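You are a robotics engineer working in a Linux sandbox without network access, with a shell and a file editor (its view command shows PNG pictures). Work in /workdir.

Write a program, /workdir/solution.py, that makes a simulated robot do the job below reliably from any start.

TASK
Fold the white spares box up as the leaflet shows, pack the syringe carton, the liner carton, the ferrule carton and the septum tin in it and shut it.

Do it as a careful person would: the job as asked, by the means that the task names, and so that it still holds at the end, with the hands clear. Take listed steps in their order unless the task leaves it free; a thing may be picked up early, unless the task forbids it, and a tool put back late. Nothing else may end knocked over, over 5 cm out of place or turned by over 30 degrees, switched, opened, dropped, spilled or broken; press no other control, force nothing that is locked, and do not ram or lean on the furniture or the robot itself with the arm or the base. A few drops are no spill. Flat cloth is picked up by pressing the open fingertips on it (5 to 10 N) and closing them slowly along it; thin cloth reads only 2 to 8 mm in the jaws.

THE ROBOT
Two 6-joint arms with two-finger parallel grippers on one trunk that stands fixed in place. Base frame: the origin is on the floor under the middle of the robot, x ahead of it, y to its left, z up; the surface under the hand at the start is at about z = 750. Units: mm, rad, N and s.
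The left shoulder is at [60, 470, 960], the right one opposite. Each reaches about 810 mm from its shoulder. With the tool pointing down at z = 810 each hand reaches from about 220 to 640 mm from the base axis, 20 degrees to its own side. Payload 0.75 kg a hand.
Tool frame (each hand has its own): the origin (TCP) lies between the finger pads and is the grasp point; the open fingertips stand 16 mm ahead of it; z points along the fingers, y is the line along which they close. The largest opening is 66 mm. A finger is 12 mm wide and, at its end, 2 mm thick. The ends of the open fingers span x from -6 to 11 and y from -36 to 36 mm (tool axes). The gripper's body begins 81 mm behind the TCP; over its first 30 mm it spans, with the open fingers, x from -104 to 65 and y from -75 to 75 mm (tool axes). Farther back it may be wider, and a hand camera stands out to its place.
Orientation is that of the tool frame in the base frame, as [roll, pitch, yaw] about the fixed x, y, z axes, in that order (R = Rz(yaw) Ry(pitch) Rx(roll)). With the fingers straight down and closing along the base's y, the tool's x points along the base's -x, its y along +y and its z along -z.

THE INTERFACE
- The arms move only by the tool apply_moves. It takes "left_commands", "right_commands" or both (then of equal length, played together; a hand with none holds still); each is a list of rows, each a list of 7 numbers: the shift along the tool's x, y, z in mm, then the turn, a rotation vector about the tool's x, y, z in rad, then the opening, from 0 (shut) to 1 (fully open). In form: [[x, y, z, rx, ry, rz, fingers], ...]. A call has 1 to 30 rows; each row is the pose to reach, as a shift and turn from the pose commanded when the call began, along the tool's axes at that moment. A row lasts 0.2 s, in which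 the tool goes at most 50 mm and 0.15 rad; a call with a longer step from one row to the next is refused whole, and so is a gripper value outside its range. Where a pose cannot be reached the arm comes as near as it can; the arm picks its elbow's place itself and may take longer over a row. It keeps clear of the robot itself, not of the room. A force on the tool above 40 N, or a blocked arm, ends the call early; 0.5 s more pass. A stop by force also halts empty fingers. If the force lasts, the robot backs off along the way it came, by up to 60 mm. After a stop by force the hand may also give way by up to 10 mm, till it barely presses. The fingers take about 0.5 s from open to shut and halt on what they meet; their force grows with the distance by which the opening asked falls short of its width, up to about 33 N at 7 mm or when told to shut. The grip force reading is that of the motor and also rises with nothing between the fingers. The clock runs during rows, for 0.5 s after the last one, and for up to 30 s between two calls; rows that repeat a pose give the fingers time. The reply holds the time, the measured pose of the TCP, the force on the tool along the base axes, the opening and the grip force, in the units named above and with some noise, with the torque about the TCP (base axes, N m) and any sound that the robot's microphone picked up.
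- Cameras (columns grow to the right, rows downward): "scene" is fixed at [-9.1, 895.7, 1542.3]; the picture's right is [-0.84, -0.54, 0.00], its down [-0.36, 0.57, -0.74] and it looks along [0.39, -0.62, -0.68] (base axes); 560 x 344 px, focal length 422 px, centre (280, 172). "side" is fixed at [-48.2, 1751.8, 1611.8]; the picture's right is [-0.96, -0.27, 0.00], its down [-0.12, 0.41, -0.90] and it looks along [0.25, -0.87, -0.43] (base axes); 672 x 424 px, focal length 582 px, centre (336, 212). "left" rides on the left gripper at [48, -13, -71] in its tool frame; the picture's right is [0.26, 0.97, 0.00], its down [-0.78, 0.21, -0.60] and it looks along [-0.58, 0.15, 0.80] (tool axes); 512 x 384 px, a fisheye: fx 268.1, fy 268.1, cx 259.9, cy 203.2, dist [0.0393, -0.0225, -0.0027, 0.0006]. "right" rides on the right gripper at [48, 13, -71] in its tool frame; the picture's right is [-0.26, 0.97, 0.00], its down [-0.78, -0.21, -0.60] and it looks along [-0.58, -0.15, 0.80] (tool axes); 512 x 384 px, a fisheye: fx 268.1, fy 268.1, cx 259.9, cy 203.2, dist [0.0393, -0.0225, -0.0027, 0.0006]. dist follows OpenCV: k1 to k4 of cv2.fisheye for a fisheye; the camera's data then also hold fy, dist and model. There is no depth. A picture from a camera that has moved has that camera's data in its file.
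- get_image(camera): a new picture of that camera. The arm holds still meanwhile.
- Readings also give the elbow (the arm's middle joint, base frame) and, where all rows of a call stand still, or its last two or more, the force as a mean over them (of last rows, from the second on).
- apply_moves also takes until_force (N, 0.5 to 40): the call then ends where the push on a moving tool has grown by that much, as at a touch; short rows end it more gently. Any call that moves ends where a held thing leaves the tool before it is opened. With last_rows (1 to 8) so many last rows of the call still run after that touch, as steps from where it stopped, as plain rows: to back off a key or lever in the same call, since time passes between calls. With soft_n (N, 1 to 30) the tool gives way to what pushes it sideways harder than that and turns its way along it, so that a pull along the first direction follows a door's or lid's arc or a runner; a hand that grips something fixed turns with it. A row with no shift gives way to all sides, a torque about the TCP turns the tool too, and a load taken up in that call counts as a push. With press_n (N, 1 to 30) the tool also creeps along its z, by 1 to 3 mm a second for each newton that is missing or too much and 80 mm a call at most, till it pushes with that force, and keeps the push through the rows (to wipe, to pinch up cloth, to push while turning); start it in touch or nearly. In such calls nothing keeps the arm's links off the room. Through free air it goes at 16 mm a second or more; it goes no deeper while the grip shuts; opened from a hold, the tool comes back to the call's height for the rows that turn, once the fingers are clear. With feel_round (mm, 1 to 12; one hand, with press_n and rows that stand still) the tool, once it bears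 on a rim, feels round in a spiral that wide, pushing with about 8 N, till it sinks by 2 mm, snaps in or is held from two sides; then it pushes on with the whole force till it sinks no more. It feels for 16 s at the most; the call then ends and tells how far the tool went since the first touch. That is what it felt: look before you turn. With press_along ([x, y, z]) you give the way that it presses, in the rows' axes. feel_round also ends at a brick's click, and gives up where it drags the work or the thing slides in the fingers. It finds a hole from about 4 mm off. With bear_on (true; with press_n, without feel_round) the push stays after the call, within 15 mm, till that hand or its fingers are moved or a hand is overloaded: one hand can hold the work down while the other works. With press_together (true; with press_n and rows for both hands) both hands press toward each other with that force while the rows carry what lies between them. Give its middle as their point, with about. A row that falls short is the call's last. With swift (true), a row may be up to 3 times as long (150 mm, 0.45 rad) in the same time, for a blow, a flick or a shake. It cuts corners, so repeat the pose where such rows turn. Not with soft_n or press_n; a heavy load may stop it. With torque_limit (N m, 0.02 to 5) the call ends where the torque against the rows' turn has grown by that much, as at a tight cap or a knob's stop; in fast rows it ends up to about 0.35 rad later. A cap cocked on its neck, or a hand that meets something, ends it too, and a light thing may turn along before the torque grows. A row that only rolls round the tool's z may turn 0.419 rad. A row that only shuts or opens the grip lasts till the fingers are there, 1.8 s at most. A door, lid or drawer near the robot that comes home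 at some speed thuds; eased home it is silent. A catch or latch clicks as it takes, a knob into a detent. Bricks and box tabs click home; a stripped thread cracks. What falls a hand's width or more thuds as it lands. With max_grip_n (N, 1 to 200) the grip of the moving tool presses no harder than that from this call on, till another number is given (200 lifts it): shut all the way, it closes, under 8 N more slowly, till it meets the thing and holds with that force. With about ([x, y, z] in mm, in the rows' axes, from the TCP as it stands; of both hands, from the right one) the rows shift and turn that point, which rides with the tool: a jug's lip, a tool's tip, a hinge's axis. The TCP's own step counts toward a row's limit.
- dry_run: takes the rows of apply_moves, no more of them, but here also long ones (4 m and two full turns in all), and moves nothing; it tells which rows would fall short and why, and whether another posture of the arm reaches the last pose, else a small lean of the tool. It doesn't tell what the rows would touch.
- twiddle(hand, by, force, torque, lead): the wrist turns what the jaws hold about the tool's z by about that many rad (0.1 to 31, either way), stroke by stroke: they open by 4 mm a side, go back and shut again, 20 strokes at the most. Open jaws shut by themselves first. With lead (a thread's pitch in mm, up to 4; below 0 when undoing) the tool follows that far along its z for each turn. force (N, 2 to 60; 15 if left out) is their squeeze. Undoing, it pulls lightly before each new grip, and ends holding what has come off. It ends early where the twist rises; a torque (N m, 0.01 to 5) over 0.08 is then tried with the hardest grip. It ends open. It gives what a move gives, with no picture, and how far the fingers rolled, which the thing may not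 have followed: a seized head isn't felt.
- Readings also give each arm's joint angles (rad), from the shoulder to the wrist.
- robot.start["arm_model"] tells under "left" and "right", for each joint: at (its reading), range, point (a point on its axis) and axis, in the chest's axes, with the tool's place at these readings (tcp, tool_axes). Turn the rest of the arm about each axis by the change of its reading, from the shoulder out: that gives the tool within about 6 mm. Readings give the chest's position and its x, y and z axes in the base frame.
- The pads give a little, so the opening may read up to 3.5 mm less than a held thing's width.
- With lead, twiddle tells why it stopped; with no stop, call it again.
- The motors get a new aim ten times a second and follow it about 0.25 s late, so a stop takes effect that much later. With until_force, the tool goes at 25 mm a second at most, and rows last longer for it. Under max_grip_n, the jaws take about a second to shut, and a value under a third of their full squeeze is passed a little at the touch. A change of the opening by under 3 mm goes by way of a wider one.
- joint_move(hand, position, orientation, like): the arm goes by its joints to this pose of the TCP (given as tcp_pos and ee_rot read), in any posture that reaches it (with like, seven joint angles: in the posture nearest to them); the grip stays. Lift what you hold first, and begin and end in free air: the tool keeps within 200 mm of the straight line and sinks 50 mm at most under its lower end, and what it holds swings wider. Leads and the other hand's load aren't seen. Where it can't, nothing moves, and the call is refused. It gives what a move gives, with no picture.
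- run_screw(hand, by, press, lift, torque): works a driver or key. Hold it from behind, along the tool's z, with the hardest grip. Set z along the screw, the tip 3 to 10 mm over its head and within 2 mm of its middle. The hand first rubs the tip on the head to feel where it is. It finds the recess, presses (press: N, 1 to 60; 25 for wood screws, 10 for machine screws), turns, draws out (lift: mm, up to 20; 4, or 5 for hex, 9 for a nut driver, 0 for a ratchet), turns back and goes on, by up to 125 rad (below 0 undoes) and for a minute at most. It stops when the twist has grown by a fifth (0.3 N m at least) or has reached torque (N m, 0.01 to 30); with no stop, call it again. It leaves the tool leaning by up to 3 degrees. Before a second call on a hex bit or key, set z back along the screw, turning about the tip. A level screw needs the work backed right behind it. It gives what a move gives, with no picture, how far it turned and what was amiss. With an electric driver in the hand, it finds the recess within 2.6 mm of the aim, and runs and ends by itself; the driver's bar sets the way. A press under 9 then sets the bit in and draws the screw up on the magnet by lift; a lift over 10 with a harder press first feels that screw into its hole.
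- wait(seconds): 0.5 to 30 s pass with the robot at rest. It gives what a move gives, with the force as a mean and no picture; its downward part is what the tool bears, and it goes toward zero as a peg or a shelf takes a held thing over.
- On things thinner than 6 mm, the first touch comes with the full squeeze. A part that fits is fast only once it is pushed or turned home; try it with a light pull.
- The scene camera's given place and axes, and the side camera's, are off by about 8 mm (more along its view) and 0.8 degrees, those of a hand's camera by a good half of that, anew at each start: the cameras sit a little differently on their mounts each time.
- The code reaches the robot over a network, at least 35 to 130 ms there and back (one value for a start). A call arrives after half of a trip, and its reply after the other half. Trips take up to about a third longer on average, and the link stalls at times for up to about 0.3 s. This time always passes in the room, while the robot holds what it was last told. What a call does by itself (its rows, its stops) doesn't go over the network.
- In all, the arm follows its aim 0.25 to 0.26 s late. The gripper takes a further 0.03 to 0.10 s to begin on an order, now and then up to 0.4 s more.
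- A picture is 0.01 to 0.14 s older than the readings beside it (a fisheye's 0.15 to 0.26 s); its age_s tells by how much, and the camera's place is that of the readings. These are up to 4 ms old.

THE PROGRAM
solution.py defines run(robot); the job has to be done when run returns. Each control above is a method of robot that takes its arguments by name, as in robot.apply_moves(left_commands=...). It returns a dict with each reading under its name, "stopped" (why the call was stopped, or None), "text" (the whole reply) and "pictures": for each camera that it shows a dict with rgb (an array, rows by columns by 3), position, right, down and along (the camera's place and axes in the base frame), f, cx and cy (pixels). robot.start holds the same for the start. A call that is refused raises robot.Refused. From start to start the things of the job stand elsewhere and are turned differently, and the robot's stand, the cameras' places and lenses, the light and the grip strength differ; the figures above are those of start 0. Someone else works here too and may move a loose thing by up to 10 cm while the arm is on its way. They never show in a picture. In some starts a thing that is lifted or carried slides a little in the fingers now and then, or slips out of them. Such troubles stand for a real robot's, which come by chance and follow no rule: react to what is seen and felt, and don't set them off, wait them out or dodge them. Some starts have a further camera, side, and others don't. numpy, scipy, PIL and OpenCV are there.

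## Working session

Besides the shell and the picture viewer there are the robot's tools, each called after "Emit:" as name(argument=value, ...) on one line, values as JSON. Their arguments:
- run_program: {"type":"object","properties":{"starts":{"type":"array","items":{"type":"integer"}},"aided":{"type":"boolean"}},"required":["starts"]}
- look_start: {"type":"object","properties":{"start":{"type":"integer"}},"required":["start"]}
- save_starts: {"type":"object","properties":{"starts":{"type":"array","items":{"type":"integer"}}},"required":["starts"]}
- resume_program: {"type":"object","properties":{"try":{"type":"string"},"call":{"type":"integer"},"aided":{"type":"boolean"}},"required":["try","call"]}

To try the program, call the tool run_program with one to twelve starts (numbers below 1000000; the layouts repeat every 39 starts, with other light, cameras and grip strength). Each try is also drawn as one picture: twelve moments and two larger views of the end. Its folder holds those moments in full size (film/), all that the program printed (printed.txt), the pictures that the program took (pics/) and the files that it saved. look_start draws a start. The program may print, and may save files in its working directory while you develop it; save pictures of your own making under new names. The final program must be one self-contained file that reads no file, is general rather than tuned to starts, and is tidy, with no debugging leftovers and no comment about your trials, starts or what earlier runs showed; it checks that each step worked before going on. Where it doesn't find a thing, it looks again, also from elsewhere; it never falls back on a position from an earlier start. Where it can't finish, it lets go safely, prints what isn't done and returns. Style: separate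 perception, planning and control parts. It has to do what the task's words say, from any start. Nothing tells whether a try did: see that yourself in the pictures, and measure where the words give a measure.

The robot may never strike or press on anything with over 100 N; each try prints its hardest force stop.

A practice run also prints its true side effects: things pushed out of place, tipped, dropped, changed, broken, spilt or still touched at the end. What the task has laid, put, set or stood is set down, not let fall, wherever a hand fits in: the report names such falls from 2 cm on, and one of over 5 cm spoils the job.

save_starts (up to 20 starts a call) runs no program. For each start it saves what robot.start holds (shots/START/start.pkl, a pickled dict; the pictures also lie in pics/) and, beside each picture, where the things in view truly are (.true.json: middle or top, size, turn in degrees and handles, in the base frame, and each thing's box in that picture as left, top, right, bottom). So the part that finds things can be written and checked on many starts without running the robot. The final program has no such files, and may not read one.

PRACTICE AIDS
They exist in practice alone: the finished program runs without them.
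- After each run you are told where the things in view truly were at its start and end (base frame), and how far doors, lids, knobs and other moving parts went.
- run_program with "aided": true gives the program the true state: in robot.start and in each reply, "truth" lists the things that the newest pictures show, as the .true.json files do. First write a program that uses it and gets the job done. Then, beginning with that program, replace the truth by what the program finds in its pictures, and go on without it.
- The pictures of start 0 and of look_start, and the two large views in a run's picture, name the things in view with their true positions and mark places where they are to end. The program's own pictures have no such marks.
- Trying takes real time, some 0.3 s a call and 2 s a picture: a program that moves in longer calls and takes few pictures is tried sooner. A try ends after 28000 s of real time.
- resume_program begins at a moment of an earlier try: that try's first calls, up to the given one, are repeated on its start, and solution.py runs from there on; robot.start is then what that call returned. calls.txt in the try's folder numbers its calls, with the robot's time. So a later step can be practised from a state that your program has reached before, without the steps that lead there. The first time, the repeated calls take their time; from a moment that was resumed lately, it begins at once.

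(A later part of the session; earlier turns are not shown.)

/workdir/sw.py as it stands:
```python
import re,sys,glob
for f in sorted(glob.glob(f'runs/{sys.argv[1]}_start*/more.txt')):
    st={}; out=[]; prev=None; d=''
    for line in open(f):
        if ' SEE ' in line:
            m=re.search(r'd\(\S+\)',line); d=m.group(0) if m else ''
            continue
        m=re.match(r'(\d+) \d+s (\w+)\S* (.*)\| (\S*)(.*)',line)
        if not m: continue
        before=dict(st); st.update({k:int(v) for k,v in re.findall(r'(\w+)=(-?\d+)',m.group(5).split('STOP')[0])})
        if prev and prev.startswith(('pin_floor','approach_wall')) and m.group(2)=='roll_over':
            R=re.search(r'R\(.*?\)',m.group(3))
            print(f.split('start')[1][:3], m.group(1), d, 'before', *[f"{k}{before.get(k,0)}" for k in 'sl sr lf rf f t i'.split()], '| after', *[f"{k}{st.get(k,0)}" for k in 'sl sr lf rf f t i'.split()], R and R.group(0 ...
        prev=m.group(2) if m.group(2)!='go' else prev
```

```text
truly, parts that move: white spares box left front ear turns from 90 (shut) to 0 (open) degrees: -0 at the start, -11.8 to 158.1 on the way, 89.6 at the end; white spares box left side turns from 90 (shut) to 0 (open) degrees: 0 at the start, 0 to 141.9 on the way, 89.2 at the end; white spares box wall top turns from 90 (shut) to 0 (open) degrees: -0 at the start, -0.1 to 82.1 on the way, 81.9 at the end; white spares box front wall turns from 90 (shut) to 0 (open) degrees: -0 at the start, -0 to 92.5 on the way, 89.5 at the end; white spares box inner wall turns from 90 (shut) to 0 (open) degrees: -0 at the start, -0 to 110.3 on the way, 97.2 at the end; white spares box left back ear turns from 90 (shut) to 0 (open) degrees: 0 at the start, -12 to 159.4 on the way, 90.6 at the end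; white spares box back wall turns from 90 (shut) to 0 (open) degrees: -0 at the start, -1.2 to 90.6 on the way, 87.8 at the end; white spares box right side turns from 90 (shut) to 0 (open) degrees: 0 at the start, 0 to 143.6 on the way, 89.2 at the end

start 339: the program ran to its end; ended at 1215 s after 549 calls; force stops 2, the hardest at 48 N; side effects: none; picture: runs/095_start339/film.png
truly, at the start (base frame, mm): white spares box middle [404.0, 256.0, 751.0], turned -8.0 degrees; syringe carton middle [502.0, -40.0, 764.0], turned -25.0 degrees; white spares box inside top [404.0, 258.0, 753.0], turned -8.0 degrees; liner carton middle [457.0, -107.0, 763.0], turned -30.0 degrees; ferrule carton middle [390.0, -168.0, 763.0], turned -23.0 degrees; septum tin middle [468.0, -207.0, 764.0], turned -27.0 degrees; grey picking tray middle [462.0, -119.0, 756.0], turned -27.0 degrees; white spares box left front ear middle [272.0, 166.0, 751.0], turned to -0.0 degrees (shut 90.0, open 0.0); white spares box front wall middle [389.0, 149.0, 751.0], turned to -0.0 degrees (shut 90.0, open 0.0); white spares box wall top middle [384.0, 119.0, 751.0], turned to -0.0 degrees (shut 90.0, open 0.0); white spares box inner wall middle [380.0, 90.0, 751.0], turned to -0.0 degrees (shut 90.0, open 0.0); white spares box left side middle [287.0, 272.0, 751.0], turned to 0.0 degrees (shut 90.0, open 0.0); white spares box right front ear middle [506.0, 133.0, 751.0], turned to -0.0 degrees (shut 90.0, open 0.0); white spares box left back ear middle [302.0, 379.0, 751.0], turned to 0.0 degrees (shut 90.0, open 0.0); white spares box right side middle [521.0, 239.0, 751.0], turned to 0.0 degrees (shut 90.0, open 0.0); white spares box back wall middle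 [419.0, 363.0, 751.0], turned to -0.0 degrees (shut 90.0, open 0.0)
truly, at the end (base frame, mm): white spares box middle [385.0, 201.0, 751.0], turned 0.0 degrees; syringe carton middle [387.0, 166.0, 763.0], turned -1.0 degrees; white spares box inside top [385.0, 203.0, 753.0], turned 0.0 degrees; liner carton middle [357.0, 216.0, 762.0], turned 179.0 degrees; ferrule carton middle [388.0, 254.0, 762.0], turned 180.0 degrees; septum tin middle [437.0, 217.0, 763.0], turned -143.0 degrees; white spares box left front ear middle [322.0, 123.0, 778.0], turned to 89.6 degrees (shut 90.0, open 0.0); white spares box wall top middle [385.0, 123.0, 805.0], turned to 80.8 degrees (shut 90.0, open 0.0); white spares box front wall middle [385.0, 119.0, 778.0], turned to 89.5 degrees (shut 90.0, open 0.0); white spares box inner wall middle [385.0, 127.0, 779.0], turned to 98.3 degrees (shut 90.0, open 0.0); white spares box lid flap middle [385.0, 131.0, 778.0], turned to 86.7 degrees (shut 90.0, open 0.0); white spares box left side middle [294.0, 202.0, 778.0], turned to 89.5 degrees (shut 90.0, open 0.0); white spares box left lid wing middle [299.0, 206.0, 782.0], turned to 90.6 degrees (shut 90.0, open 0.0); white spares box lid middle [385.0, 208.0, 802.0], turned to 93.2 degrees (shut 90.0, open 0.0); white spares box right front ear middle [447.0, 122.0, 778.0], turned to 89.6 degrees (shut 90.0, open 0.0); white spares box left back ear middle [323.0, 280.0, 778.0], turned to 89.5 degrees (shut 90.0, open 0.0)
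truly, parts that move: white spares box left front ear turns from 90 (shut) to 0 (open) degrees: -0 at the start, -16.2 to 159 on the way, 89.6 at the end; white spares box front wall turns from 90 (shut) to 0 (open) degrees: -0 at the start, -0 to 100.5 on the way, 89.5 at the end; white spares box wall top turns from 90 (shut) to 0 (open) degrees: -0 at the start, -0.1 to 81.8 on the way, 80.8 at the end; white spares box inner wall turns from 90 (shut) to 0 (open) degrees: -0 at the start, -0 to 113.6 on the way, 98.3 at the end; white spares box left side turns from 90 (shut) to 0 (open) degrees: 0 at the start, 0 to 143.7 on the way, 89.5 at the end; white spares box right front ear turns from 90 (shut) to 0 (open) degrees: -0 at the start, -14.6 to 158 on the way, 89.6 at the end; white spares box left back ear turns from 90 (shut) to 0 (open) degrees: 0 at the start, -16.4 to 159.9 on the way, 89.5 at the end; white spares box right side turns from 90 (shut) to 0 (open) degrees: 0 at the start, 0 to 143.2 on the way, 89.5 at the end

start 341: the program ran to its end; ended at 1319 s after 617 calls; force stops 1, the hardest at 40 N; side effects: none; picture: runs/095_start341/film.png
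truly, at the start (base frame, mm): white spares box middle [484.0, 197.0, 751.0], turned 1.0 degrees; syringe carton middle [413.0, -184.0, 764.0], turned 69.0 degrees; white spares box inside top [484.0, 199.0, 753.0], turned 1.0 degrees; liner carton middle [482.0, -224.0, 763.0], turned 64.0 degrees; ferrule carton middle [547.0, -287.0, 763.0], turned 71.0 degrees; septum tin middle [581.0, -207.0, 764.0], turned 67.0 degrees; white spares box left front ear middle [367.0, 88.0, 751.0], turned to -0.0 degrees (shut 90.0, open 0.0); white spares box left side middle [366.0, 195.0, 751.0], turned to 0.0 degrees (shut 90.0, open 0.0); white spares box front wall middle [485.0, 89.0, 751.0], turned to -0.0 degrees (shut 90.0, open 0.0); grey picking tray middle [494.0, -218.0, 756.0], turned 67.0 degrees; white spares box wall top middle [486.0, 59.0, 751.0], turned to -0.0 degrees (shut 90.0, open 0.0); white spares box inner wall middle [486.0, 30.0, 751.0], turned to -0.0 degrees (shut 90.0, open 0.0); white spares box left back ear middle [364.0, 303.0, 751.0], turned to 0.0 degrees (shut 90.0, open 0.0); white spares box back wall middle [482.0, 306.0, 751.0], turned to -0.0 degrees (shut 90.0, open 0.0); white spares box right front ear middle [603.0, 92.0, 751.0], turned to -0.0 degrees (shut 90.0, open 0.0); white spares box right side middle [602.0, 199.0, 751.0], turned to 0.0 degrees (shut 90.0, open 0.0)
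truly, at the end (base frame, mm): white spares box middle [409.0, 210.0, 751.0], turned -4.0 degrees; syringe carton middle [405.0, 175.0, 763.0], turned -5.0 degrees; white spares box inside top [409.0, 212.0, 753.0], turned -4.0 degrees; liner carton middle [382.0, 222.0, 762.0], turned -4.0 degrees; ferrule carton middle [416.0, 266.0, 762.0], turned 176.0 degrees; septum tin middle [459.0, 223.0, 763.0], turned 28.0 degrees; white spares box left front ear middle [341.0, 137.0, 778.0], turned to 89.6 degrees (shut 90.0, open 0.0); white spares box wall top middle [403.0, 132.0, 805.0], turned to 79.9 degrees (shut 90.0, open 0.0); white spares box front wall middle [403.0, 129.0, 778.0], turned to 89.6 degrees (shut 90.0, open 0.0); white spares box inner wall middle [403.0, 136.0, 780.0], turned to 99.2 degrees (shut 90.0, open 0.0); white spares box lid flap middle [404.0, 140.0, 779.0], turned to 86.4 degrees (shut 90.0, open 0.0); white spares box left side middle [318.0, 217.0, 778.0], turned to 89.6 degrees (shut 90.0, open 0.0); white spares box left lid wing middle [323.0, 221.0, 782.0], turned to 92.4 degrees (shut 90.0, open 0.0); white spares box lid middle [410.0, 217.0, 803.0], turned to 93.4 degrees (shut 90.0, open 0.0); white spares box right front ear middle [465.0, 127.0, 778.0], turned to 89.6 degrees (shut 90.0, open 0.0); white spares box left back ear middle [353.0, 293.0, 778.0], turned to 89.5 degrees (shut 90.0, open 0.0)
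truly, parts that move: white spares box left front ear turns from 90 (shut) to 0 (open) degrees: -0 at the start, -13.4 to 156 on the way, 89.6 at the end; white spares box left side turns from 90 (shut) to 0 (open) degrees: 0 at the start, 0 to 142.6 on the way, 89.6 at the end; white spares box front wall turns from 90 (shut) to 0 (open) degrees: -0 at the start, -0 to 92.2 on the way, 89.6 at the end; white spares box wall top turns from 90 (shut) to 0 (open) degrees: -0 at the start, -0.2 to 80.8 on the way, 79.9 at the end; white spares box inner wall turns from 90 (shut) to 0 (open) degrees: -0 at the start, -0.1 to 112.7 on the way, 99.2 at the end; white spares box left back ear turns from 90 (shut) to 0 (open) degrees: 0 at the start, -13.6 to 159.8 on the way, 89.5 at the end; white spares box back wall turns from 90 (shut) to 0 (open) degrees: -0 at the start, -1.5 to 90.6 on the way, 87.7 at the end; white spares box right front ear turns from 90 (shut) to 0 (open) degrees: -0 at the start, -12 to 158.9 on the way, 89.6 at the end

start 349: the program ran to its end; ended at 1142 s after 536 calls; force stops 0; side effects: none; picture: runs/095_start349/film.png
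truly, at the start (base frame, mm): white spares box middle [454.0, 216.0, 751.0], turned 0.0 degrees; syringe carton middle [609.0, -129.0, 764.0], turned -91.0 degrees; white spares box inside top [454.0, 217.0, 753.0], turned 0.0 degrees; liner carton middle [529.0, -115.0, 763.0], turned -96.0 degrees; ferrule carton middle [447.0, -80.0, 763.0], turned -89.0 degrees; septum tin middle [443.0, -167.0, 764.0], turned -93.0 degrees; white spares box left front ear middle [337.0, 107.0, 751.0], turned to -0.0 degrees (shut 90.0, open 0.0); white spares box left side middle [336.0, 215.0, 751.0], turned to 0.0 degrees (shut 90.0, open 0.0); white spares box front wall middle [455.0, 107.0, 751.0], turned to -0.0 degrees (shut 90.0, open 0.0); grey picking tray middle [521.0, -125.0, 756.0], turned -93.0 degrees; white spares box wall top middle [455.0, 78.0, 751.0], turned to -0.0 degrees (shut 90.0, open 0.0); white spares box left back ear middle [335.0, 322.0, 751.0], turned to 0.0 degrees (shut 90.0, open 0.0); white spares box inner wall middle [455.0, 48.0, 751.0], turned to -0.0 degrees (shut 90.0, open 0.0); white spares box back wall middle [453.0, 324.0, 751.0], turned to -0.0 degrees (shut 90.0, open 0.0); white spares box right front ear middle [573.0, 109.0, 751.0], turned to -0.0 degrees (shut 90.0, open 0.0); white spares box right side middle [572.0, 217.0, 751.0], turned to 0.0 degrees (shut 90.0, open 0.0)
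truly, at the end (base frame, mm): white spares box middle [408.0, 220.0, 751.0], turned -3.0 degrees; syringe carton middle [403.0, 189.0, 763.0], turned 177.0 degrees; white spares box inside top [408.0, 222.0, 753.0], turned -3.0 degrees; liner carton middle [380.0, 240.0, 762.0], turned 178.0 degrees; ferrule carton middle [411.0, 280.0, 762.0], turned 176.0 degrees; septum tin middle [460.0, 235.0, 763.0], turned -121.0 degrees; white spares box left front ear middle [341.0, 146.0, 778.0], turned to 89.6 degrees (shut 90.0, open 0.0); white spares box wall top middle [403.0, 142.0, 805.0], turned to 82.6 degrees (shut 90.0, open 0.0); white spares box front wall middle [403.0, 139.0, 778.0], turned to 89.5 degrees (shut 90.0, open 0.0); white spares box inner wall middle [403.0, 146.0, 779.0], turned to 96.5 degrees (shut 90.0, open 0.0); white spares box lid flap middle [403.0, 150.0, 777.0], turned to 86.4 degrees (shut 90.0, open 0.0); white spares box left side middle [316.0, 226.0, 778.0], turned to 89.6 degrees (shut 90.0, open 0.0); white spares box left lid wing middle [322.0, 229.0, 781.0], turned to 93.2 degrees (shut 90.0, open 0.0); white spares box lid middle [408.0, 227.0, 802.0], turned to 93.6 degrees (shut 90.0, open 0.0); white spares box right front ear middle [465.0, 139.0, 778.0], turned to 89.6 degrees (shut 90.0, open 0.0); white spares box left back ear middle [350.0, 302.0, 778.0], turned to 89.5 degrees (shut 90.0, open 0.0)
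truly, parts that move: white spares box left front ear turns from 90 (shut) to 0 (open) degrees: -0 at the start, -15.2 to 162.5 on the way, 89.6 at the end; white spares box left side turns from 90 (shut) to 0 (open) degrees: 0 at the start, 0 to 143.4 on the way, 89.6 at the end; white spares box front wall turns from 90 (shut) to 0 (open) degrees: -0 at the start, -0 to 90.4 on the way, 89.5 at the end; white spares box wall top turns from 90 (shut) to 0 (open) degrees: -0 at the start, -0.1 to 88.2 on the way, 82.6 at the end; white spares box left back ear turns from 90 (shut) to 0 (open) degrees: 0 at the start, -15.4 to 159.8 on the way, 89.5 at the end; white spares box inner wall turns from 90 (shut) to 0 (open) degrees: -0 at the start, -0.1 to 108.6 on the way, 96.5 at the end; white spares box back wall turns from 90 (shut) to 0 (open) degrees: -0 at the start, -1 to 90.6 on the way, 88.6 at the end; white spares box right front ear turns from 90 (shut) to 0 (open) degrees: -0 at the start, -8.8 to 160.7 on the way, 89.6 at the end

start 314: the program ran to its end; ended at 377 s after 237 calls; force stops 0; side effects: none; picture: runs/095_start314/film.png
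truly, at the start (base frame, mm): white spares box middle [460.0, 214.0, 751.0], turned -14.0 degrees; syringe carton middle [535.0, -89.0, 764.0], turned -82.0 degrees; white spares box inside top [460.0, 216.0, 753.0], turned -14.0 degrees; liner carton middle [454.0, -86.0, 763.0], turned -87.0 degrees; ferrule carton middle [368.0, -63.0, 763.0], turned -80.0 degrees; septum tin middle [376.0, -149.0, 764.0], turned -84.0 degrees; grey picking tray middle [447.0, -97.0, 756.0], turned -84.0 degrees; white spares box left front ear middle [320.0, 138.0, 751.0], turned to -0.0 degrees (shut 90.0, open 0.0); white spares box left side middle [345.0, 242.0, 751.0], turned to 0.0 degrees (shut 90.0, open 0.0); white spares box front wall middle [435.0, 109.0, 751.0], turned to -0.0 degrees (shut 90.0, open 0.0); white spares box wall top middle [428.0, 80.0, 751.0], turned to -0.0 degrees (shut 90.0, open 0.0); white spares box inner wall middle [421.0, 52.0, 751.0], turned to -0.0 degrees (shut 90.0, open 0.0); white spares box left back ear middle [370.0, 347.0, 751.0], turned to 0.0 degrees (shut 90.0, open 0.0); white spares box right front ear middle [550.0, 82.0, 751.0], turned to -0.0 degrees (shut 90.0, open 0.0); white spares box back wall middle [485.0, 320.0, 751.0], turned to -0.0 degrees (shut 90.0, open 0.0); white spares box right side middle [575.0, 187.0, 751.0], turned to 0.0 degrees (shut 90.0, open 0.0)
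truly, at the end (base frame, mm): white spares box middle [384.0, 306.0, 752.0], turned -19.0 degrees; syringe carton middle [535.0, -89.0, 764.0], turned -82.0 degrees; white spares box inside top [385.0, 308.0, 753.0], turned -19.0 degrees; liner carton middle [454.0, -86.0, 763.0], turned -87.0 degrees; ferrule carton middle [368.0, -63.0, 763.0], turned -80.0 degrees; septum tin middle [376.0, -149.0, 764.0], turned -84.0 degrees; white spares box right side middle [480.0, 273.0, 776.0], turned to 66.6 degrees (shut 90.0, open 0.0); white spares box right back ear middle [516.0, 374.0, 776.0], turned to 0.4 degrees (shut 90.0, open 0.0); white spares box right front ear middle [445.0, 171.0, 776.0], turned to 0.4 degrees (shut 90.0, open 0.0); white spares box back wall middle [420.0, 409.0, 751.0], turned to 0.0 degrees (shut 90.0, open 0.0); white spares box front wall middle [348.0, 204.0, 752.0], turned to -0.0 degrees (shut 90.0, open 0.0); white spares box wall top middle [339.0, 176.0, 752.0], turned to 0.1 degrees (shut 90.0, open 0.0); white spares box inner wall middle [329.0, 148.0, 752.0], turned to 0.1 degrees (shut 90.0, open 0.0); microfibre cloth middle [412.0, -512.0, 753.0], its own corners [[314.0, -410.0, 753.0], [309.0, -604.0, 753.0], [504.0, -611.0, 753.0], [510.0, -416.0, 754.0]], 100% lying open; white spares box left side middle [272.0, 345.0, 752.0], turned to 0.7 degrees (shut 90.0, open 0.0); white spares box right lid wing middle [556.0, 474.0, 752.0], turned to 0.2 degrees (shut 90.0, open 0.0)
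truly, parts that move: white spares box left front ear turns from 90 (shut) to 0 (open) degrees: -0 at the start, -0 to 0.4 on the way, 0.3 at the end; white spares box left side turns from 90 (shut) to 0 (open) degrees: 0 at the start, 0 to 0.7 on the way, 0.7 at the end; white spares box front wall turns from 90 (shut) to 0 (open) degrees: -0 at the start, -0 to 0.4 on the way, -0 at the end; white spares box wall top turns from 90 (shut) to 0 (open) degrees: -0 at the start, -0.2 to 0.1 on the way, 0.1 at the end; white spares box inner wall turns from 90 (shut) to 0 (open) degrees: -0 at the start, -0.1 to 0.1 on the way, 0.1 at the end; white spares box left back ear turns from 90 (shut) to 0 (open) degrees: 0 at the start, 0 to 0.2 on the way, 0.2 at the end; white spares box right front ear turns from 90 (shut) to 0 (open) degrees: -0 at the start, -0 to 0.5 on the way, 0.4 at the end; white spares box back wall turns from 90 (shut) to 0 (open) degrees: -0 at the start, -0.1 to 0.2 on the way, 0 at the end

start 328: the program ran to its end; ended at 1158 s after 533 calls; force stops 1, the hardest at 40 N; side effects: none; picture: runs/095_start328/film.png
truly, at the start (base frame, mm): white spares box middle [375.0, 393.0, 751.0], turned 15.0 degrees; syringe carton middle [433.0, -16.0, 764.0], turned -99.0 degrees; white spares box inside top [374.0, 394.0, 753.0], turned 15.0 degrees; liner carton middle [357.0, 9.0, 763.0], turned -104.0 degrees; ferrule carton middle [280.0, 56.0, 763.0], turned -97.0 degrees; septum tin middle [264.0, -29.0, 764.0], turned -101.0 degrees; grey picking tray middle [347.0, 1.0, 756.0], turned -101.0 degrees; headspace cap middle [605.0, 36.0, 821.0], turned -90.0 degrees; white spares box front wall middle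 [402.0, 288.0, 751.0], turned to -0.0 degrees (shut 90.0, open 0.0); white spares box wall top middle [410.0, 259.0, 751.0], turned to -0.0 degrees (shut 90.0, open 0.0); white spares box left front ear middle [288.0, 259.0, 751.0], turned to -0.0 degrees (shut 90.0, open 0.0); white spares box inner wall middle [417.0, 230.0, 751.0], turned to -0.0 degrees (shut 90.0, open 0.0); headspace cap middle [613.0, 88.0, 821.0], turned -90.0 degrees; headspace vial middle [605.0, 36.0, 787.0], turned -90.0 degrees; white spares box left side middle [260.0, 363.0, 751.0], turned to 0.0 degrees (shut 90.0, open 0.0); headspace cap middle [605.0, 140.0, 821.0], turned -90.0 degrees
truly, at the end (base frame, mm): white spares box middle [386.0, 214.0, 751.0], turned -3.0 degrees; syringe carton middle [384.0, 183.0, 763.0], turned -5.0 degrees; white spares box inside top [386.0, 215.0, 753.0], turned -3.0 degrees; liner carton middle [356.0, 235.0, 762.0], turned -176.0 degrees; ferrule carton middle [393.0, 275.0, 762.0], turned 177.0 degrees; septum tin middle [437.0, 224.0, 763.0], turned 164.0 degrees; white spares box left front ear middle [319.0, 139.0, 778.0], turned to 89.6 degrees (shut 90.0, open 0.0); white spares box wall top middle [382.0, 135.0, 805.0], turned to 82.6 degrees (shut 90.0, open 0.0); white spares box front wall middle [381.0, 132.0, 778.0], turned to 89.5 degrees (shut 90.0, open 0.0); white spares box inner wall middle [382.0, 139.0, 779.0], turned to 96.5 degrees (shut 90.0, open 0.0); white spares box lid flap middle [382.0, 143.0, 778.0], turned to 87.2 degrees (shut 90.0, open 0.0); white spares box left side middle [294.0, 218.0, 778.0], turned to 89.6 degrees (shut 90.0, open 0.0); white spares box left lid wing middle [299.0, 221.0, 782.0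], turned to 90.9 degrees (shut 90.0, open 0.0); grey picking tray middle [347.0, 1.0, 756.0], turned -101.0 degrees; white spares box lid middle [386.0, 220.0, 802.0], turned to 92.8 degrees (shut 90.0, open 0.0); white spares box right front ear middle [444.0, 132.0, 778.0], turned to 89.6 degrees (shut 90.0, open 0.0)
truly, parts that move: white spares box front wall turns from 90 (shut) to 0 (open) degrees: -0 at the start, -0 to 93.9 on the way, 89.5 at the end; white spares box wall top turns from 90 (shut) to 0 (open) degrees: -0 at the start, -0 to 85.9 on the way, 82.6 at the end; white spares box left front ear turns from 90 (shut) to 0 (open) degrees: -0 at the start, -14.7 to 158.4 on the way, 89.6 at the end; white spares box inner wall turns from 90 (shut) to 0 (open) degrees: -0 at the start, -0 to 107.8 on the way, 96.5 at the end; white spares box left side turns from 90 (shut) to 0 (open) degrees: 0 at the start, 0 to 143.2 on the way, 89.6 at the end; white spares box right front ear turns from 90 (shut) to 0 (open) degrees: -0 at the start, -9.1 to 158.7 on the way, 89.6 at the end; white spares box back wall turns from 90 (shut) to 0 (open) degrees: -0 at the start, -1.5 to 90.6 on the way, 88.8 at the end; white spares box right back ear turns from 90 (shut) to 0 (open) degrees: 0 at the start, -9.3 to 157.6 on the way, 89.5 at the end

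start 348: the program ran to its end; ended at 904 s after 490 calls; force stops 3, the hardest at 44 N; side effects: none; picture: runs/095_start348/film.png
truly, at the start (base frame, mm): white spares box middle [470.0, 337.0, 751.0], turned 15.0 degrees; syringe carton middle [540.0, -122.0, 764.0], turned -136.0 degrees; white spares box inside top [470.0, 339.0, 753.0], turned 15.0 degrees; liner carton middle [493.0, -56.0, 763.0], turned -141.0 degrees; ferrule carton middle [461.0, 28.0, 763.0], turned -134.0 degrees; septum tin middle [396.0, -30.0, 764.0], turned -138.0 degrees; white spares box back wall middle [442.0, 442.0, 751.0], turned to -0.0 degrees (shut 90.0, open 0.0); white spares box left side middle [356.0, 307.0, 751.0], turned to 0.0 degrees (shut 90.0, open 0.0); white spares box left back ear middle [328.0, 410.0, 751.0], turned to 0.0 degrees (shut 90.0, open 0.0); white spares box front wall middle [498.0, 232.0, 751.0], turned to -0.0 degrees (shut 90.0, open 0.0); grey picking tray middle [481.0, -57.0, 756.0], turned -138.0 degrees; white spares box right side middle [584.0, 367.0, 751.0], turned to 0.0 degrees (shut 90.0, open 0.0); white spares box left front ear middle [384.0, 203.0, 751.0], turned to -0.0 degrees (shut 90.0, open 0.0); white spares box wall top middle [506.0, 203.0, 751.0], turned to -0.0 degrees (shut 90.0, open 0.0); white spares box right back ear middle [556.0, 471.0, 751.0], turned to 0.0 degrees (shut 90.0, open 0.0); white spares box lid middle [416.0, 541.0, 751.0], turned to 0.0 degrees (shut 90.0, open 0.0)
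truly, at the end (base frame, mm): white spares box middle [406.0, 221.0, 752.0], turned -7.0 degrees; syringe carton middle [540.0, -122.0, 764.0], turned -136.0 degrees; white spares box inside top [406.0, 223.0, 753.0], turned -7.0 degrees; liner carton middle [493.0, -56.0, 763.0], turned -141.0 degrees; ferrule carton middle [461.0, 28.0, 763.0], turned -134.0 degrees; septum tin middle [396.0, -30.0, 764.0], turned -138.0 degrees; white spares box inner wall middle [395.0, 134.0, 811.0], turned to 50.5 degrees (shut 90.0, open 0.0); white spares box right side middle [500.0, 209.0, 778.0], turned to 82.8 degrees (shut 90.0, open 0.0); white spares box right front ear middle [462.0, 137.0, 781.0], turned to 93.6 degrees (shut 90.0, open 0.0); white spares box right back ear middle [482.0, 297.0, 781.0], turned to 76.8 degrees (shut 90.0, open 0.0); white spares box wall top middle [392.0, 110.0, 797.0], turned to 52.7 degrees (shut 90.0, open 0.0); white spares box front wall middle [394.0, 124.0, 773.0], turned to 53.3 degrees (shut 90.0, open 0.0); white spares box left front ear middle [332.0, 152.0, 781.0], turned to 90.7 degrees (shut 90.0, open 0.0); white spares box left back ear middle [351.0, 310.0, 781.0], turned to 83.1 degrees (shut 90.0, open 0.0); white spares box left side middle [312.0, 232.0, 778.0], turned to 83.5 degrees (shut 90.0, open 0.0); white spares box back wall middle [419.0, 328.0, 752.0], turned to -0.1 degrees (shut 90.0, open 0.0)
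truly, parts that move: white spares box back wall turns from 90 (shut) to 0 (open) degrees: -0 at the start, -2 to 1.5 on the way, -0.1 at the end; white spares box left side turns from 90 (shut) to 0 (open) degrees: 0 at the start, 0 to 142.7 on the way, 83.5 at the end; white spares box left back ear turns from 90 (shut) to 0 (open) degrees: 0 at the start, -13.8 to 159.2 on the way, 83.1 at the end; white spares box front wall turns from 90 (shut) to 0 (open) degrees: -0 at the start, -0 to 94.8 on the way, 53.3 at the end; white spares box right side turns from 90 (shut) to 0 (open) degrees: 0 at the start, 0 to 141.5 on the way, 82.8 at the end; white spares box left front ear turns from 90 (shut) to 0 (open) degrees: -0 at the start, -13.6 to 158.1 on the way, 90.7 at the end; white spares box wall top turns from 90 (shut) to 0 (open) degrees: -0 at the start, -0.1 to 94.3 on the way, 52.7 at the end; white spares box right back ear turns from 90 (shut) to 0 (open) degrees: 0 at the start, -11.2 to 154.1 on the way, 76.8 at the end

start 326: the program ran to its end; ended at 1105 s after 515 calls; force stops 0; side effects: none; picture: runs/095_start326/film.png
truly, at the start (base frame, mm): white spares box middle [374.0, 104.0, 751.0], turned -10.0 degrees; syringe carton middle [416.0, -178.0, 764.0], turned -27.0 degrees; white spares box inside top [375.0, 106.0, 753.0], turned -10.0 degrees; liner carton middle [368.0, -243.0, 763.0], turned -32.0 degrees; ferrule carton middle [299.0, -301.0, 763.0], turned -25.0 degrees; septum tin middle [375.0, -343.0, 764.0], turned -29.0 degrees; white spares box front wall middle [355.0, -3.0, 751.0], turned to -0.0 degrees (shut 90.0, open 0.0); white spares box wall top middle [349.0, -32.0, 751.0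], turned to -0.0 degrees (shut 90.0, open 0.0); white spares box inner wall middle [344.0, -61.0, 751.0], turned to -0.0 degrees (shut 90.0, open 0.0); white spares box left front ear middle [239.0, 19.0, 751.0], turned to -0.0 degrees (shut 90.0, open 0.0); white spares box left side middle [258.0, 125.0, 751.0], turned to 0.0 degrees (shut 90.0, open 0.0); white spares box right front ear middle [471.0, -23.0, 751.0], turned to -0.0 degrees (shut 90.0, open 0.0); white spares box right side middle [490.0, 83.0, 751.0], turned to 0.0 degrees (shut 90.0, open 0.0); white spares box back wall middle [394.0, 210.0, 751.0], turned to -0.0 degrees (shut 90.0, open 0.0); white spares box left back ear middle [277.0, 231.0, 751.0], turned to 0.0 degrees (shut 90.0, open 0.0); white spares box right back ear middle [510.0, 189.0, 751.0], turned to 0.0 degrees (shut 90.0, open 0.0)
truly, at the end (base frame, mm): white spares box middle [380.0, 211.0, 751.0], turned -10.0 degrees; syringe carton middle [371.0, 174.0, 763.0], turned 170.0 degrees; white spares box inside top [380.0, 212.0, 753.0], turned -10.0 degrees; liner carton middle [352.0, 226.0, 762.0], turned -10.0 degrees; ferrule carton middle [390.0, 265.0, 762.0], turned -9.0 degrees; septum tin middle [432.0, 218.0, 763.0], turned 162.0 degrees; white spares box left front ear middle [305.0, 144.0, 778.0], turned to 89.6 degrees (shut 90.0, open 0.0); white spares box wall top middle [366.0, 133.0, 805.0], turned to 85.0 degrees (shut 90.0, open 0.0); white spares box front wall middle [366.0, 130.0, 778.0], turned to 89.5 degrees (shut 90.0, open 0.0); white spares box inner wall middle [367.0, 137.0, 779.0], turned to 94.2 degrees (shut 90.0, open 0.0); white spares box lid flap middle [368.0, 141.0, 781.0],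 turned to 86.9 degrees (shut 90.0, open 0.0); white spares box left side middle [289.0, 226.0, 778.0], turned to 89.8 degrees (shut 90.0, open 0.0); white spares box left lid wing middle [295.0, 229.0, 783.0], turned to 92.5 degrees (shut 90.0, open 0.0); white spares box lid middle [381.0, 218.0, 804.0], turned to 92.9 degrees (shut 90.0, open 0.0); white spares box right front ear middle [428.0, 123.0, 778.0], turned to 89.6 degrees (shut 90.0, open 0.0); white spares box left back ear middle [331.0, 299.0, 778.0], turned to 89.5 degrees (shut 90.0, open 0.0)
truly, parts that move: white spares box front wall turns from 90 (shut) to 0 (open) degrees: -0 at the start, -0 to 90.5 on the way, 89.5 at the end; white spares box wall top turns from 90 (shut) to 0 (open) degrees: -0 at the start, -0.1 to 97.5 on the way, 85 at the end; white spares box inner wall turns from 90 (shut) to 0 (open) degrees: -0 at the start, -0.1 to 109.2 on the way, 94.2 at the end; white spares box left front ear turns from 90 (shut) to 0 (open) degrees: -0 at the start, -16.4 to 160.3 on the way, 89.6 at the end; white spares box left side turns from 90 (shut) to 0 (open) degrees: 0 at the start, 0 to 143.8 on the way, 89.8 at the end; white spares box right front ear turns from 90 (shut) to 0 (open) degrees: -0 at the start, -14.8 to 161.8 on the way, 89.6 at the end; white spares box right side turns from 90 (shut) to 0 (open) degrees: 0 at the start, 0 to 143.3 on the way, 89.4 at the end; white spares box back wall turns from 90 (shut) to 0 (open) degrees: -0 at the start, -1.7 to 90.6 on the way, 87.6 at the end
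```

```bash
cd /workdir; SKIP='go jump let_go wait' HIDE='' ./tq 095 314 19 130 | cut -c1-130 | grep -v ' pinch ' | head -70; grep -E 'Trying|Trouble|TROUBLE' runs/095_start314/more.txt | cut -c1-120 | sort | uniq -c
```

```text
21 SEE drag l 21 0.90 d(-2,3,y0)
22 drag L(0,1,10 w66 F4) R(16,-612,210 w66 F-0) @460,214,0,y-14 
23 drag L(-2,2,4 w66 F17) 
24 drag L(-49,55,5 w65 F17) @426,276,0,y-15 
25 drag L(-57,64,5 w65 F16) @421,287,0,y-16 
26 drag L(-1,1,78 w66 F-8) R(71,-674,211 w66 F-1) 
28 SEE slide l 28 0.90 d(-2,3,y0)
30 SEE look_at_flap l 15 0.92 d(-2,2,y1) sr-1/0
45 SEE look_at_flap l 15 0.94 d(-2,2,y0) sr5/3
63 SEE look_at_flap l 15 0.94 d(-2,2,y-0) sr19/18
77 SEE look_at_flap l 16 0.94 d(-2,2,y-0) sr20/19
79 fork L(121,-1,13 w49 F4) 
80 fork L(124,-2,6 w26 g3 F3) sr18
81 fork L(98,1,26 w9 g23 F3) R(116,-669,213 w66 F-1) @387,302,0,y-17 sr46
82 bend L(77,-0,40 w10 g25 F10) @391,298,0,y-15 sr92
Trying again to fold a side up: left hand out of reach, approached as far as the arm can: row 11 (row 11: the arm can't take that 
90 SEE look_at_flap l 7 0.89 d(-3,2,y-0) sr43/44
92 SEE look_at_flap l 15 0.91 d(-3,1,y-0) sr44/44
94 SEE drag l 17 0.90 d(-2,-0,y-0)
95 drag L(2,-0,11 w66 F5) R(177,-668,211 w66 F0) @368,308,1,y-18 sr44
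96 drag L(-2,1,3 w66 F22) 
97 drag L(53,-2,3 w66 F16) @419,290,0,y-17 sr43
98 drag L(1,-1,81 w66 F-7) R(122,-665,212 w66 F1) 
100 SEE slide l 29 0.92 d(-2,-0,y0)
102 fork L(112,-0,24 w38 F4) 
103 fork L(114,-1,14 w17 g3 F3) R(110,-668,210 w66 F1) sr42
104 fork L(95,0,18 w2 g32 F4) sr74
105 bend L(73,0,17 w2 g32 F-0) @409,292,0,y-15 sr122
Trying again to fold a side up: left hand out of reach, approached as far as the arm can: row 11 (row 11: the arm can't take that 
113 SEE look_at_flap l 6 0.93 d(-2,2,y-1) sr60/60
115 SEE look_at_flap l 14 0.88 d(-2,1,y-1) sr60/60
117 SEE drag l 21 0.95 d(-2,-1,y-0)
118 drag L(-1,-1,10 w66 F5) R(150,-668,208 w66 F1) @382,301,1,y-17 sl1 sr60
119 drag L(-4,0,3 w66 F20) 
120 drag L(37,1,3 w66 F16) @419,290,0,y-16 
121 drag L(2,-0,81 w66 F-7) R(109,-669,208 w66 F1) 
123 SEE slide l 23 0.88 d(-3,-1,y-1)
125 fork L(106,0,35 w31 F4) R(105,-671,207 w66 F0) 
126 fork L(106,0,25 w8 F4) sr63
127 fork L(99,0,27 w2 g33 F8) sr75
128 bend L(76,-1,25 w2 g33 F-2) sr124
Trying again to fold a side up: left hand out of reach, approached as far as the arm can: row 11 (row 11: the arm can't take that 
      1 TROUBLE gave up ears
      2 Trouble in ears: could not move the box
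      4 Trying again to fold a side up: left hand out of reach, approached as far as the arm can: row 11 (row 11: the arm can't 
      6 Trying again to move the box: no hold on side_r
```

```bash
cd /workdir; grep -E 'Trying|Trouble|TROUBLE' runs/095_start313/more.txt | cut -c1-120 | uniq -c; SKIP='go jump let_go wait' HIDE='' ./tq 095 313 165 240 | cut -c1-130 | grep -v ' pinch ' | head -60; python3 ft.py 095 | cut -c1-200
```

```text
      1 Trying again to fold a side up: stopped in row 2 (left hand): the force on the tool passed its limit at 40 N (the readin
      4 Trying again to turn an ear in: the left arm has no room for the move
      1 Trouble in ears: could not turn an ear in
      4 Trying again to turn an ear in: the left arm has no room for the move
      1 Trouble in ears: could not turn an ear in
      1 TROUBLE gave up ears
172 SEE look_at_ear l 16 0.88 d(2,4,y1) rf-2/-5
Trying again to turn an ear in: the left arm has no room for the move
180 SEE look_at_ear l 15 0.84 d(2,5,y1) rf-2/-5
Trying again to turn an ear in: the left arm has no room for the move
188 SEE look_at_ear l 15 0.83 d(2,4,y1) rf-2/-5
Trying again to turn an ear in: the left arm has no room for the move
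196 SEE look_at_ear l 15 0.83 d(2,4,y1) rf-2/-5
Trouble in ears: could not turn an ear in
204 SEE take l 15 0.85 d(-1,6,y0)
205 take L(97,0,39 w26 F4) R(-172,-684,200 w66 F2) @446,306,1,y4 
206 take L(97,0,38 w2 g33 F6) @443,306,0,y4 sr80
207 slide L(72,-19,41 w2 g33 F-5) @420,285,2,y4 
208 release L(98,0,42 w22 F-6) R(-152,-663,201 w66 F2) 
209 release L(106,0,99 w22 F-7) 
211 SEE slide l 25 0.89 d(2,5,y1)
213 SEE look_at_flap l 4 0.93 d(-1,3,y2) sr80/80
215 SEE take l 18 0.89 d(-1,5,y0)
216 take L(97,0,40 w26 F5) R(-148,-665,199 w66 F1) 
217 take L(97,-0,40 w2 g33 F7) sr82
218 slide L(117,5,41 w2 g34 F1) @438,298,1,y0 
219 release L(97,1,42 w22 F-1) R(-118,-688,200 w66 F1) f0
220 release L(104,-0,102 w22 F-6) 
222 SEE slide l 23 0.88 d(1,5,y0)
224 SEE look_at_flap l 9 0.91 d(3,4,y1) sl77/80
226 SEE take l 16 0.85 d(-1,6,y0)
227 take L(98,1,40 w26 F4) 
228 take L(98,1,39 w2 g33 F4) sr81
229 slide L(101,25,42 w2 g33 F-5) @441,324,3,y0 sr80
230 release L(97,0,43 w22 F-5) R(-119,-715,199 w66 F1) 
231 release L(107,-0,102 w22 F-7) 
233 SEE slide l 23 0.86 d(1,5,y0)
235 SEE take l 18 0.88 d(2,4,y-0)
236 take L(-63,82,46 w26 F4) R(-120,-712,199 w66 F0) 
237 take L(-62,83,46 w2 g33 F4) 
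238 roll L(-87,41,42 w2 g33 F12) @442,321,0,y-1 sl77 lb160
240 roll L(-60,79,47 w2 g33 F-5) sl78 lb87
313 sr P36>16(18) P55>24(26) F24>64w4g33 | sl P7>7(7) P48>19(20) F19>51w7g18
314 sr P3>3(5) P40>18(19) P19>19(20) F19>46w9g23 F43>74w2g32 F60>75w2g33 F63>74w2g34
321 sr P36>16(17) P54>23(24) F23>55w7g20 | sl P40>18(22) F18>49w6g23 | fl P49>19(22) F19>41w7g19 F35>73w2g33
323 sr P36>16(16) P20>20(21) F20>43w10g24 | sl P6>6(5) P17>17(20) F17>46w8g17 | fl P15>15(18) P63>28(30) F28>73w2g24
326 sr P0>0(1) P37>16(17) P20>20(21) F20>48w8g15 | sl P10>10(13) P52>22(23) F22>54w7g24 | fl P16>16(18) P60>27(29) F27>74w2g33
328 sr P37>16(18) P55>23(24) F23>70w2g27 F55>74w2g27 | sl P41>19(21) F19>50w7g15 | fl P29>19(22) F19>61w4g18 F59>74w2g27
339 sr P37>16(16) P53>22(23) F22>60w5g19 | sl P42>15(16) P19>19(21) F19>53w6g20 | fl P47>20(22) F20>69w3g28
341 sr P37>16(16) P17>17(18) P22>22(23) F22>40w11g21 F22>41w11g21 F22>44w10g21 | sl P41>19(21) F19>52w7g20 | fl P51>21(24) F21>39w9g21 F35>73w2g21
348 sr P37>16(18) P55>24(25) F24>50w8g21 | sl P0>0(-2) P0>0(-2) P0>0(-2) P41>19(22) F19>51w7g22
349 sr P38>17(18) P53>22(23) F22>49w8g27 | sl P9>9(10) P50>20(22) F20>56w5g33 | fl P33>19(22) F19>57w5g32 F57>75w2g33
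```

```bash
cd /workdir; sed -i "s/m.group(2)=='roll_over'/m.group(2) in ('roll_over','sweep')/" sw.py; python3 sw.py 095; for s in 348 326 349 328; do echo == $s; SKIP=go HIDE='lb rb rf sr' ./tq 095 $s 0 900 | grep -E ' sweep| insist| shut_wall|click|unpin_f|rock|STOP' | cut -c1-120| head -16; done
```

```text
321 224 d(-2,-1,y-1) before sl82 sr81 lf85 rf83 f7 t3 i3 | after sl79 sr79 lf118 rf125 f95 t47 i30 R(-53,-24.7,72.6 w27.5 g0 F16)
321 268 d(-2,-0,y1) before sl83 sr80 lf95 rf94 f53 t29 i28 | after sl83 sr83 lf107 rf106 f92 t45 i49 R(-53,-27.2,65.9 w27.4 g0 F12)
323 250 d(4,1,y-1) before sl82 sr84 lf85 rf85 f33 t1 i1 | after sl82 sr82 lf108 rf112 f92 t50 i38 R(-55,-24.9,68.7 w26.4 g0 F13)
326 236 d(1,3,y1) before sl83 sr84 lf85 rf88 f6 t3 i2 | after sl90 sr90 lf99 rf99 f89 t85 i17 R(-54,-27.4,60.7 w27.7 g0 F9)
328 261 d(3,4,y1) before sl81 sr82 lf85 rf86 f34 t1 i1 | after sl81 sr81 lf116 rf123 f94 t53 i29 R(-55,-23.3,73.9 w27.1 g0 F15)
328 287 d(5,3,y1) before sl84 sr82 lf91 rf94 f52 t28 i27 | after sl84 sr89 lf96 rf114 f91 t53 i51 R(-54,-23.8,61.4 w26.6 g0 F12)
339 239 d(1,1,y-0) before sl82 sr77 lf84 rf82 f32 t1 i1 | after sl73 sr73 lf133 rf141 f100 t49 i17 R(-54,-23.9,78.6 w27.4 g0 F19)
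339 282 d(2,2,y-0) before sl76 sr74 lf91 rf91 f68 t38 i10 | after sl80 sr80 lf110 rf112 f94 t43 i37 R(-52,-26.7,77.4 w26.7 g0 F20)
341 279 d(1,-1,y-1) before sl81 sr83 lf78 rf87 f6 t3 i2 | after sl83 sr83 lf109 rf106 f92 t49 i42 R(-54,-25.9,68.1 w26.5 g0 F15)
348 340 d(2,6,y1) before sl82 sr81 lf86 rf86 f39 t1 i1 | after sl80 sr80 lf120 rf126 f95 t51 i28 R(-54,-23.3,74.6 w26.8 g0 F16)
348 382 d(3,6,y0) before sl83 sr81 lf90 rf93 f63 t36 i30 | after sl84 sr87 lf97 rf114 f91 t53 i45 R(-54,-27.6,64.7 w26.2 g0 F13)
348 423 d(2,6,y1) before sl84 sr83 lf88 rf88 f53 t53 i50 | after sl91 sr92 lf116 rf123 f80 t56 i55 R(-54,-28.9,62.6 w26.1 g0 F14)
349 241 d(-2,1,y0) before sl82 sr82 lf88 rf85 f7 t3 i3 | after sl85 sr85 lf102 rf104 f90 t64 i28 R(-56,-24.1,67.4 w27.0 g0 F10)
== 348
120 pinch L(-116,1,1 w58 g5 F4)  STOP (left hand): force at 40 N (the re
273 unpin_flo L(-26,14,81 w20 F-8) @389,335,1,y-11 sl83 f25
302 unpin_flo L(-26,13,81 w20 F-9) @384,264,0,y-11 f36
316 unpin_flo L(-25,13,83 w20 F-7) @380,265,0,y-11 f39
340 sweep R(-54,-23,75 w27 F16) sl80 f95 t51 i28 lf120
341 insist f94 t52 i29
342 insist sl81 i31 lf121
343 sweep R(-54,-26,71 w25 F13) i32 lf120
344 unpin_flo L(-23,11,83 w19 F-7) sl82 i34
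346 shut_wall L(48,-67,61 w56 F4) R(-55,-28,69 w25 F13) sl83 f93 t50 i40 lf121
347 shut_wall L(49,-65,58 w51 g2 F28) t45 i48 lf120
348 insist L(50,-64,58 w42 F6) R(-53,-29,68 w27 F1) @390,236,0,y-12 sl84 STOP (left hand): force at 44 N (the re
382 sweep R(-54,-28,65 w26 F13) sl84 f91 t53 i45 lf97
383 insist i47
384 insist i48
385 insist R(-54,-28,59 w25 F13) i54 lf96
== 326
236 sweep R(-54,-27,61 w28 F9) sl90 f89 t85 i17 lf99
237 insist t86
238 sweep R(-53,-31,54 w26 F4) sl91 f87 t94 i19 lf91
239 unpin_flo L(-23,12,83 w20 F-8) lf90
241 shut_wall L(54,-60,70 w54 F14) R(-45,-35,54 w25 F7) @389,224,2,y-11 f88 t97 i15 b-2
242 shut_wall L(46,-67,34 w50 F8) R(-48,-35,53 w27 F7) i23 b0
243 insist L(44,-68,19 w44 F6) i41
244 insist L(48,-67,27 w46 F4) i33
245 shut_wall L(48,-67,27 w41 g3 F3) R(-51,-47,82 w28 F-6) @386,221,1,y-10 sl90 i34
246 shut_wall L(44,-82,16 w16 g27 F7) sl88 f89 t78 i91
251 beside L(45,-84,10 w11 F3) sl89 t82 i97 heard: click, click
== 349
241 sweep R(-56,-24,67 w27 F10) sl85 f90 t64 i28 lf102
242 insist t65
243 insist R(-56,-28,57 w27 F8) sl87 f88 t66 i46 lf95
244 insist f86 t67 i45 lf94
245 insist R(-56,-28,59 w28 F6) f87 i41
246 sweep R(-56,-32,56 w26 F3) sl88 f84 t72 i44 lf89
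247 unpin_flo L(-25,14,80 w20 F-8) 
249 shut_wall L(50,-67,60 w56 F5) @388,229,0,y-11 t80 i36 sl89
250 shut_wall L(45,-67,38 w50 F7) f85 t81 i42
251 insist L(45,-68,25 w44 F6) @386,224,0,y-11 f87 t88 i47
252 insist L(48,-68,25 w43 g2 F2) R(-56,-34,53 w28 F3) 
253 shut_wall R(-58,-44,87 w28 F-5) sl90 f88 i46 lf90
254 shut_wall L(47,-79,20 w18 g29 F7) sl89 f89 t86 i79
262 beside L(48,-83,17 w12 F3) sl89 t81 i98 b-1 heard: click, click
== 328
236 unpin_flo L(-24,12,84 w20 F-9) @379,321,0,y-10 f34
261 sweep R(-55,-23,74 w27 F15) f94 t53 i29 lf116
262 insist sl82 i30
263 insist f93 i32
264 sweep R(-55,-26,68 w25 F11) sl83 f92 t51 i40 lf115
265 unpin_flo L(-26,12,80 w21 F-7) sl84 t52 i41 lf116
267 shut_wall L(47,-69,62 w56 F5) @359,230,0,y-11 sl85 t52 i44
268 shut_wall L(47,-67,55 w51 g2 F30) R(-55,-29,65 w27 F11) sl86 t44 i54 lf114
269 insist L(48,-68,55 w46 g4 F4) R(-54,-28,66 w27 F-2) @361,225,0,y-13 f91 t48 i52 lf115 STOP (left hand): force at 40 
287 sweep R(-54,-24,61 w27 F12) f91 t53 i51 lf96
288 insist R(-54,-24,59 w27 F12) t52 i55 lf95
289 insist f90 t55 i52
290 insist sl85 t56 i51 lf94
291 sweep R(-54,-30,58 w25 F12) f85 t61 i50 lf89
292 unpin_flo L(-24,11,81 w20 F-8) t62
294 shut_wall L(48,-68,60 w56 F4) sl86 t65 i47
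```

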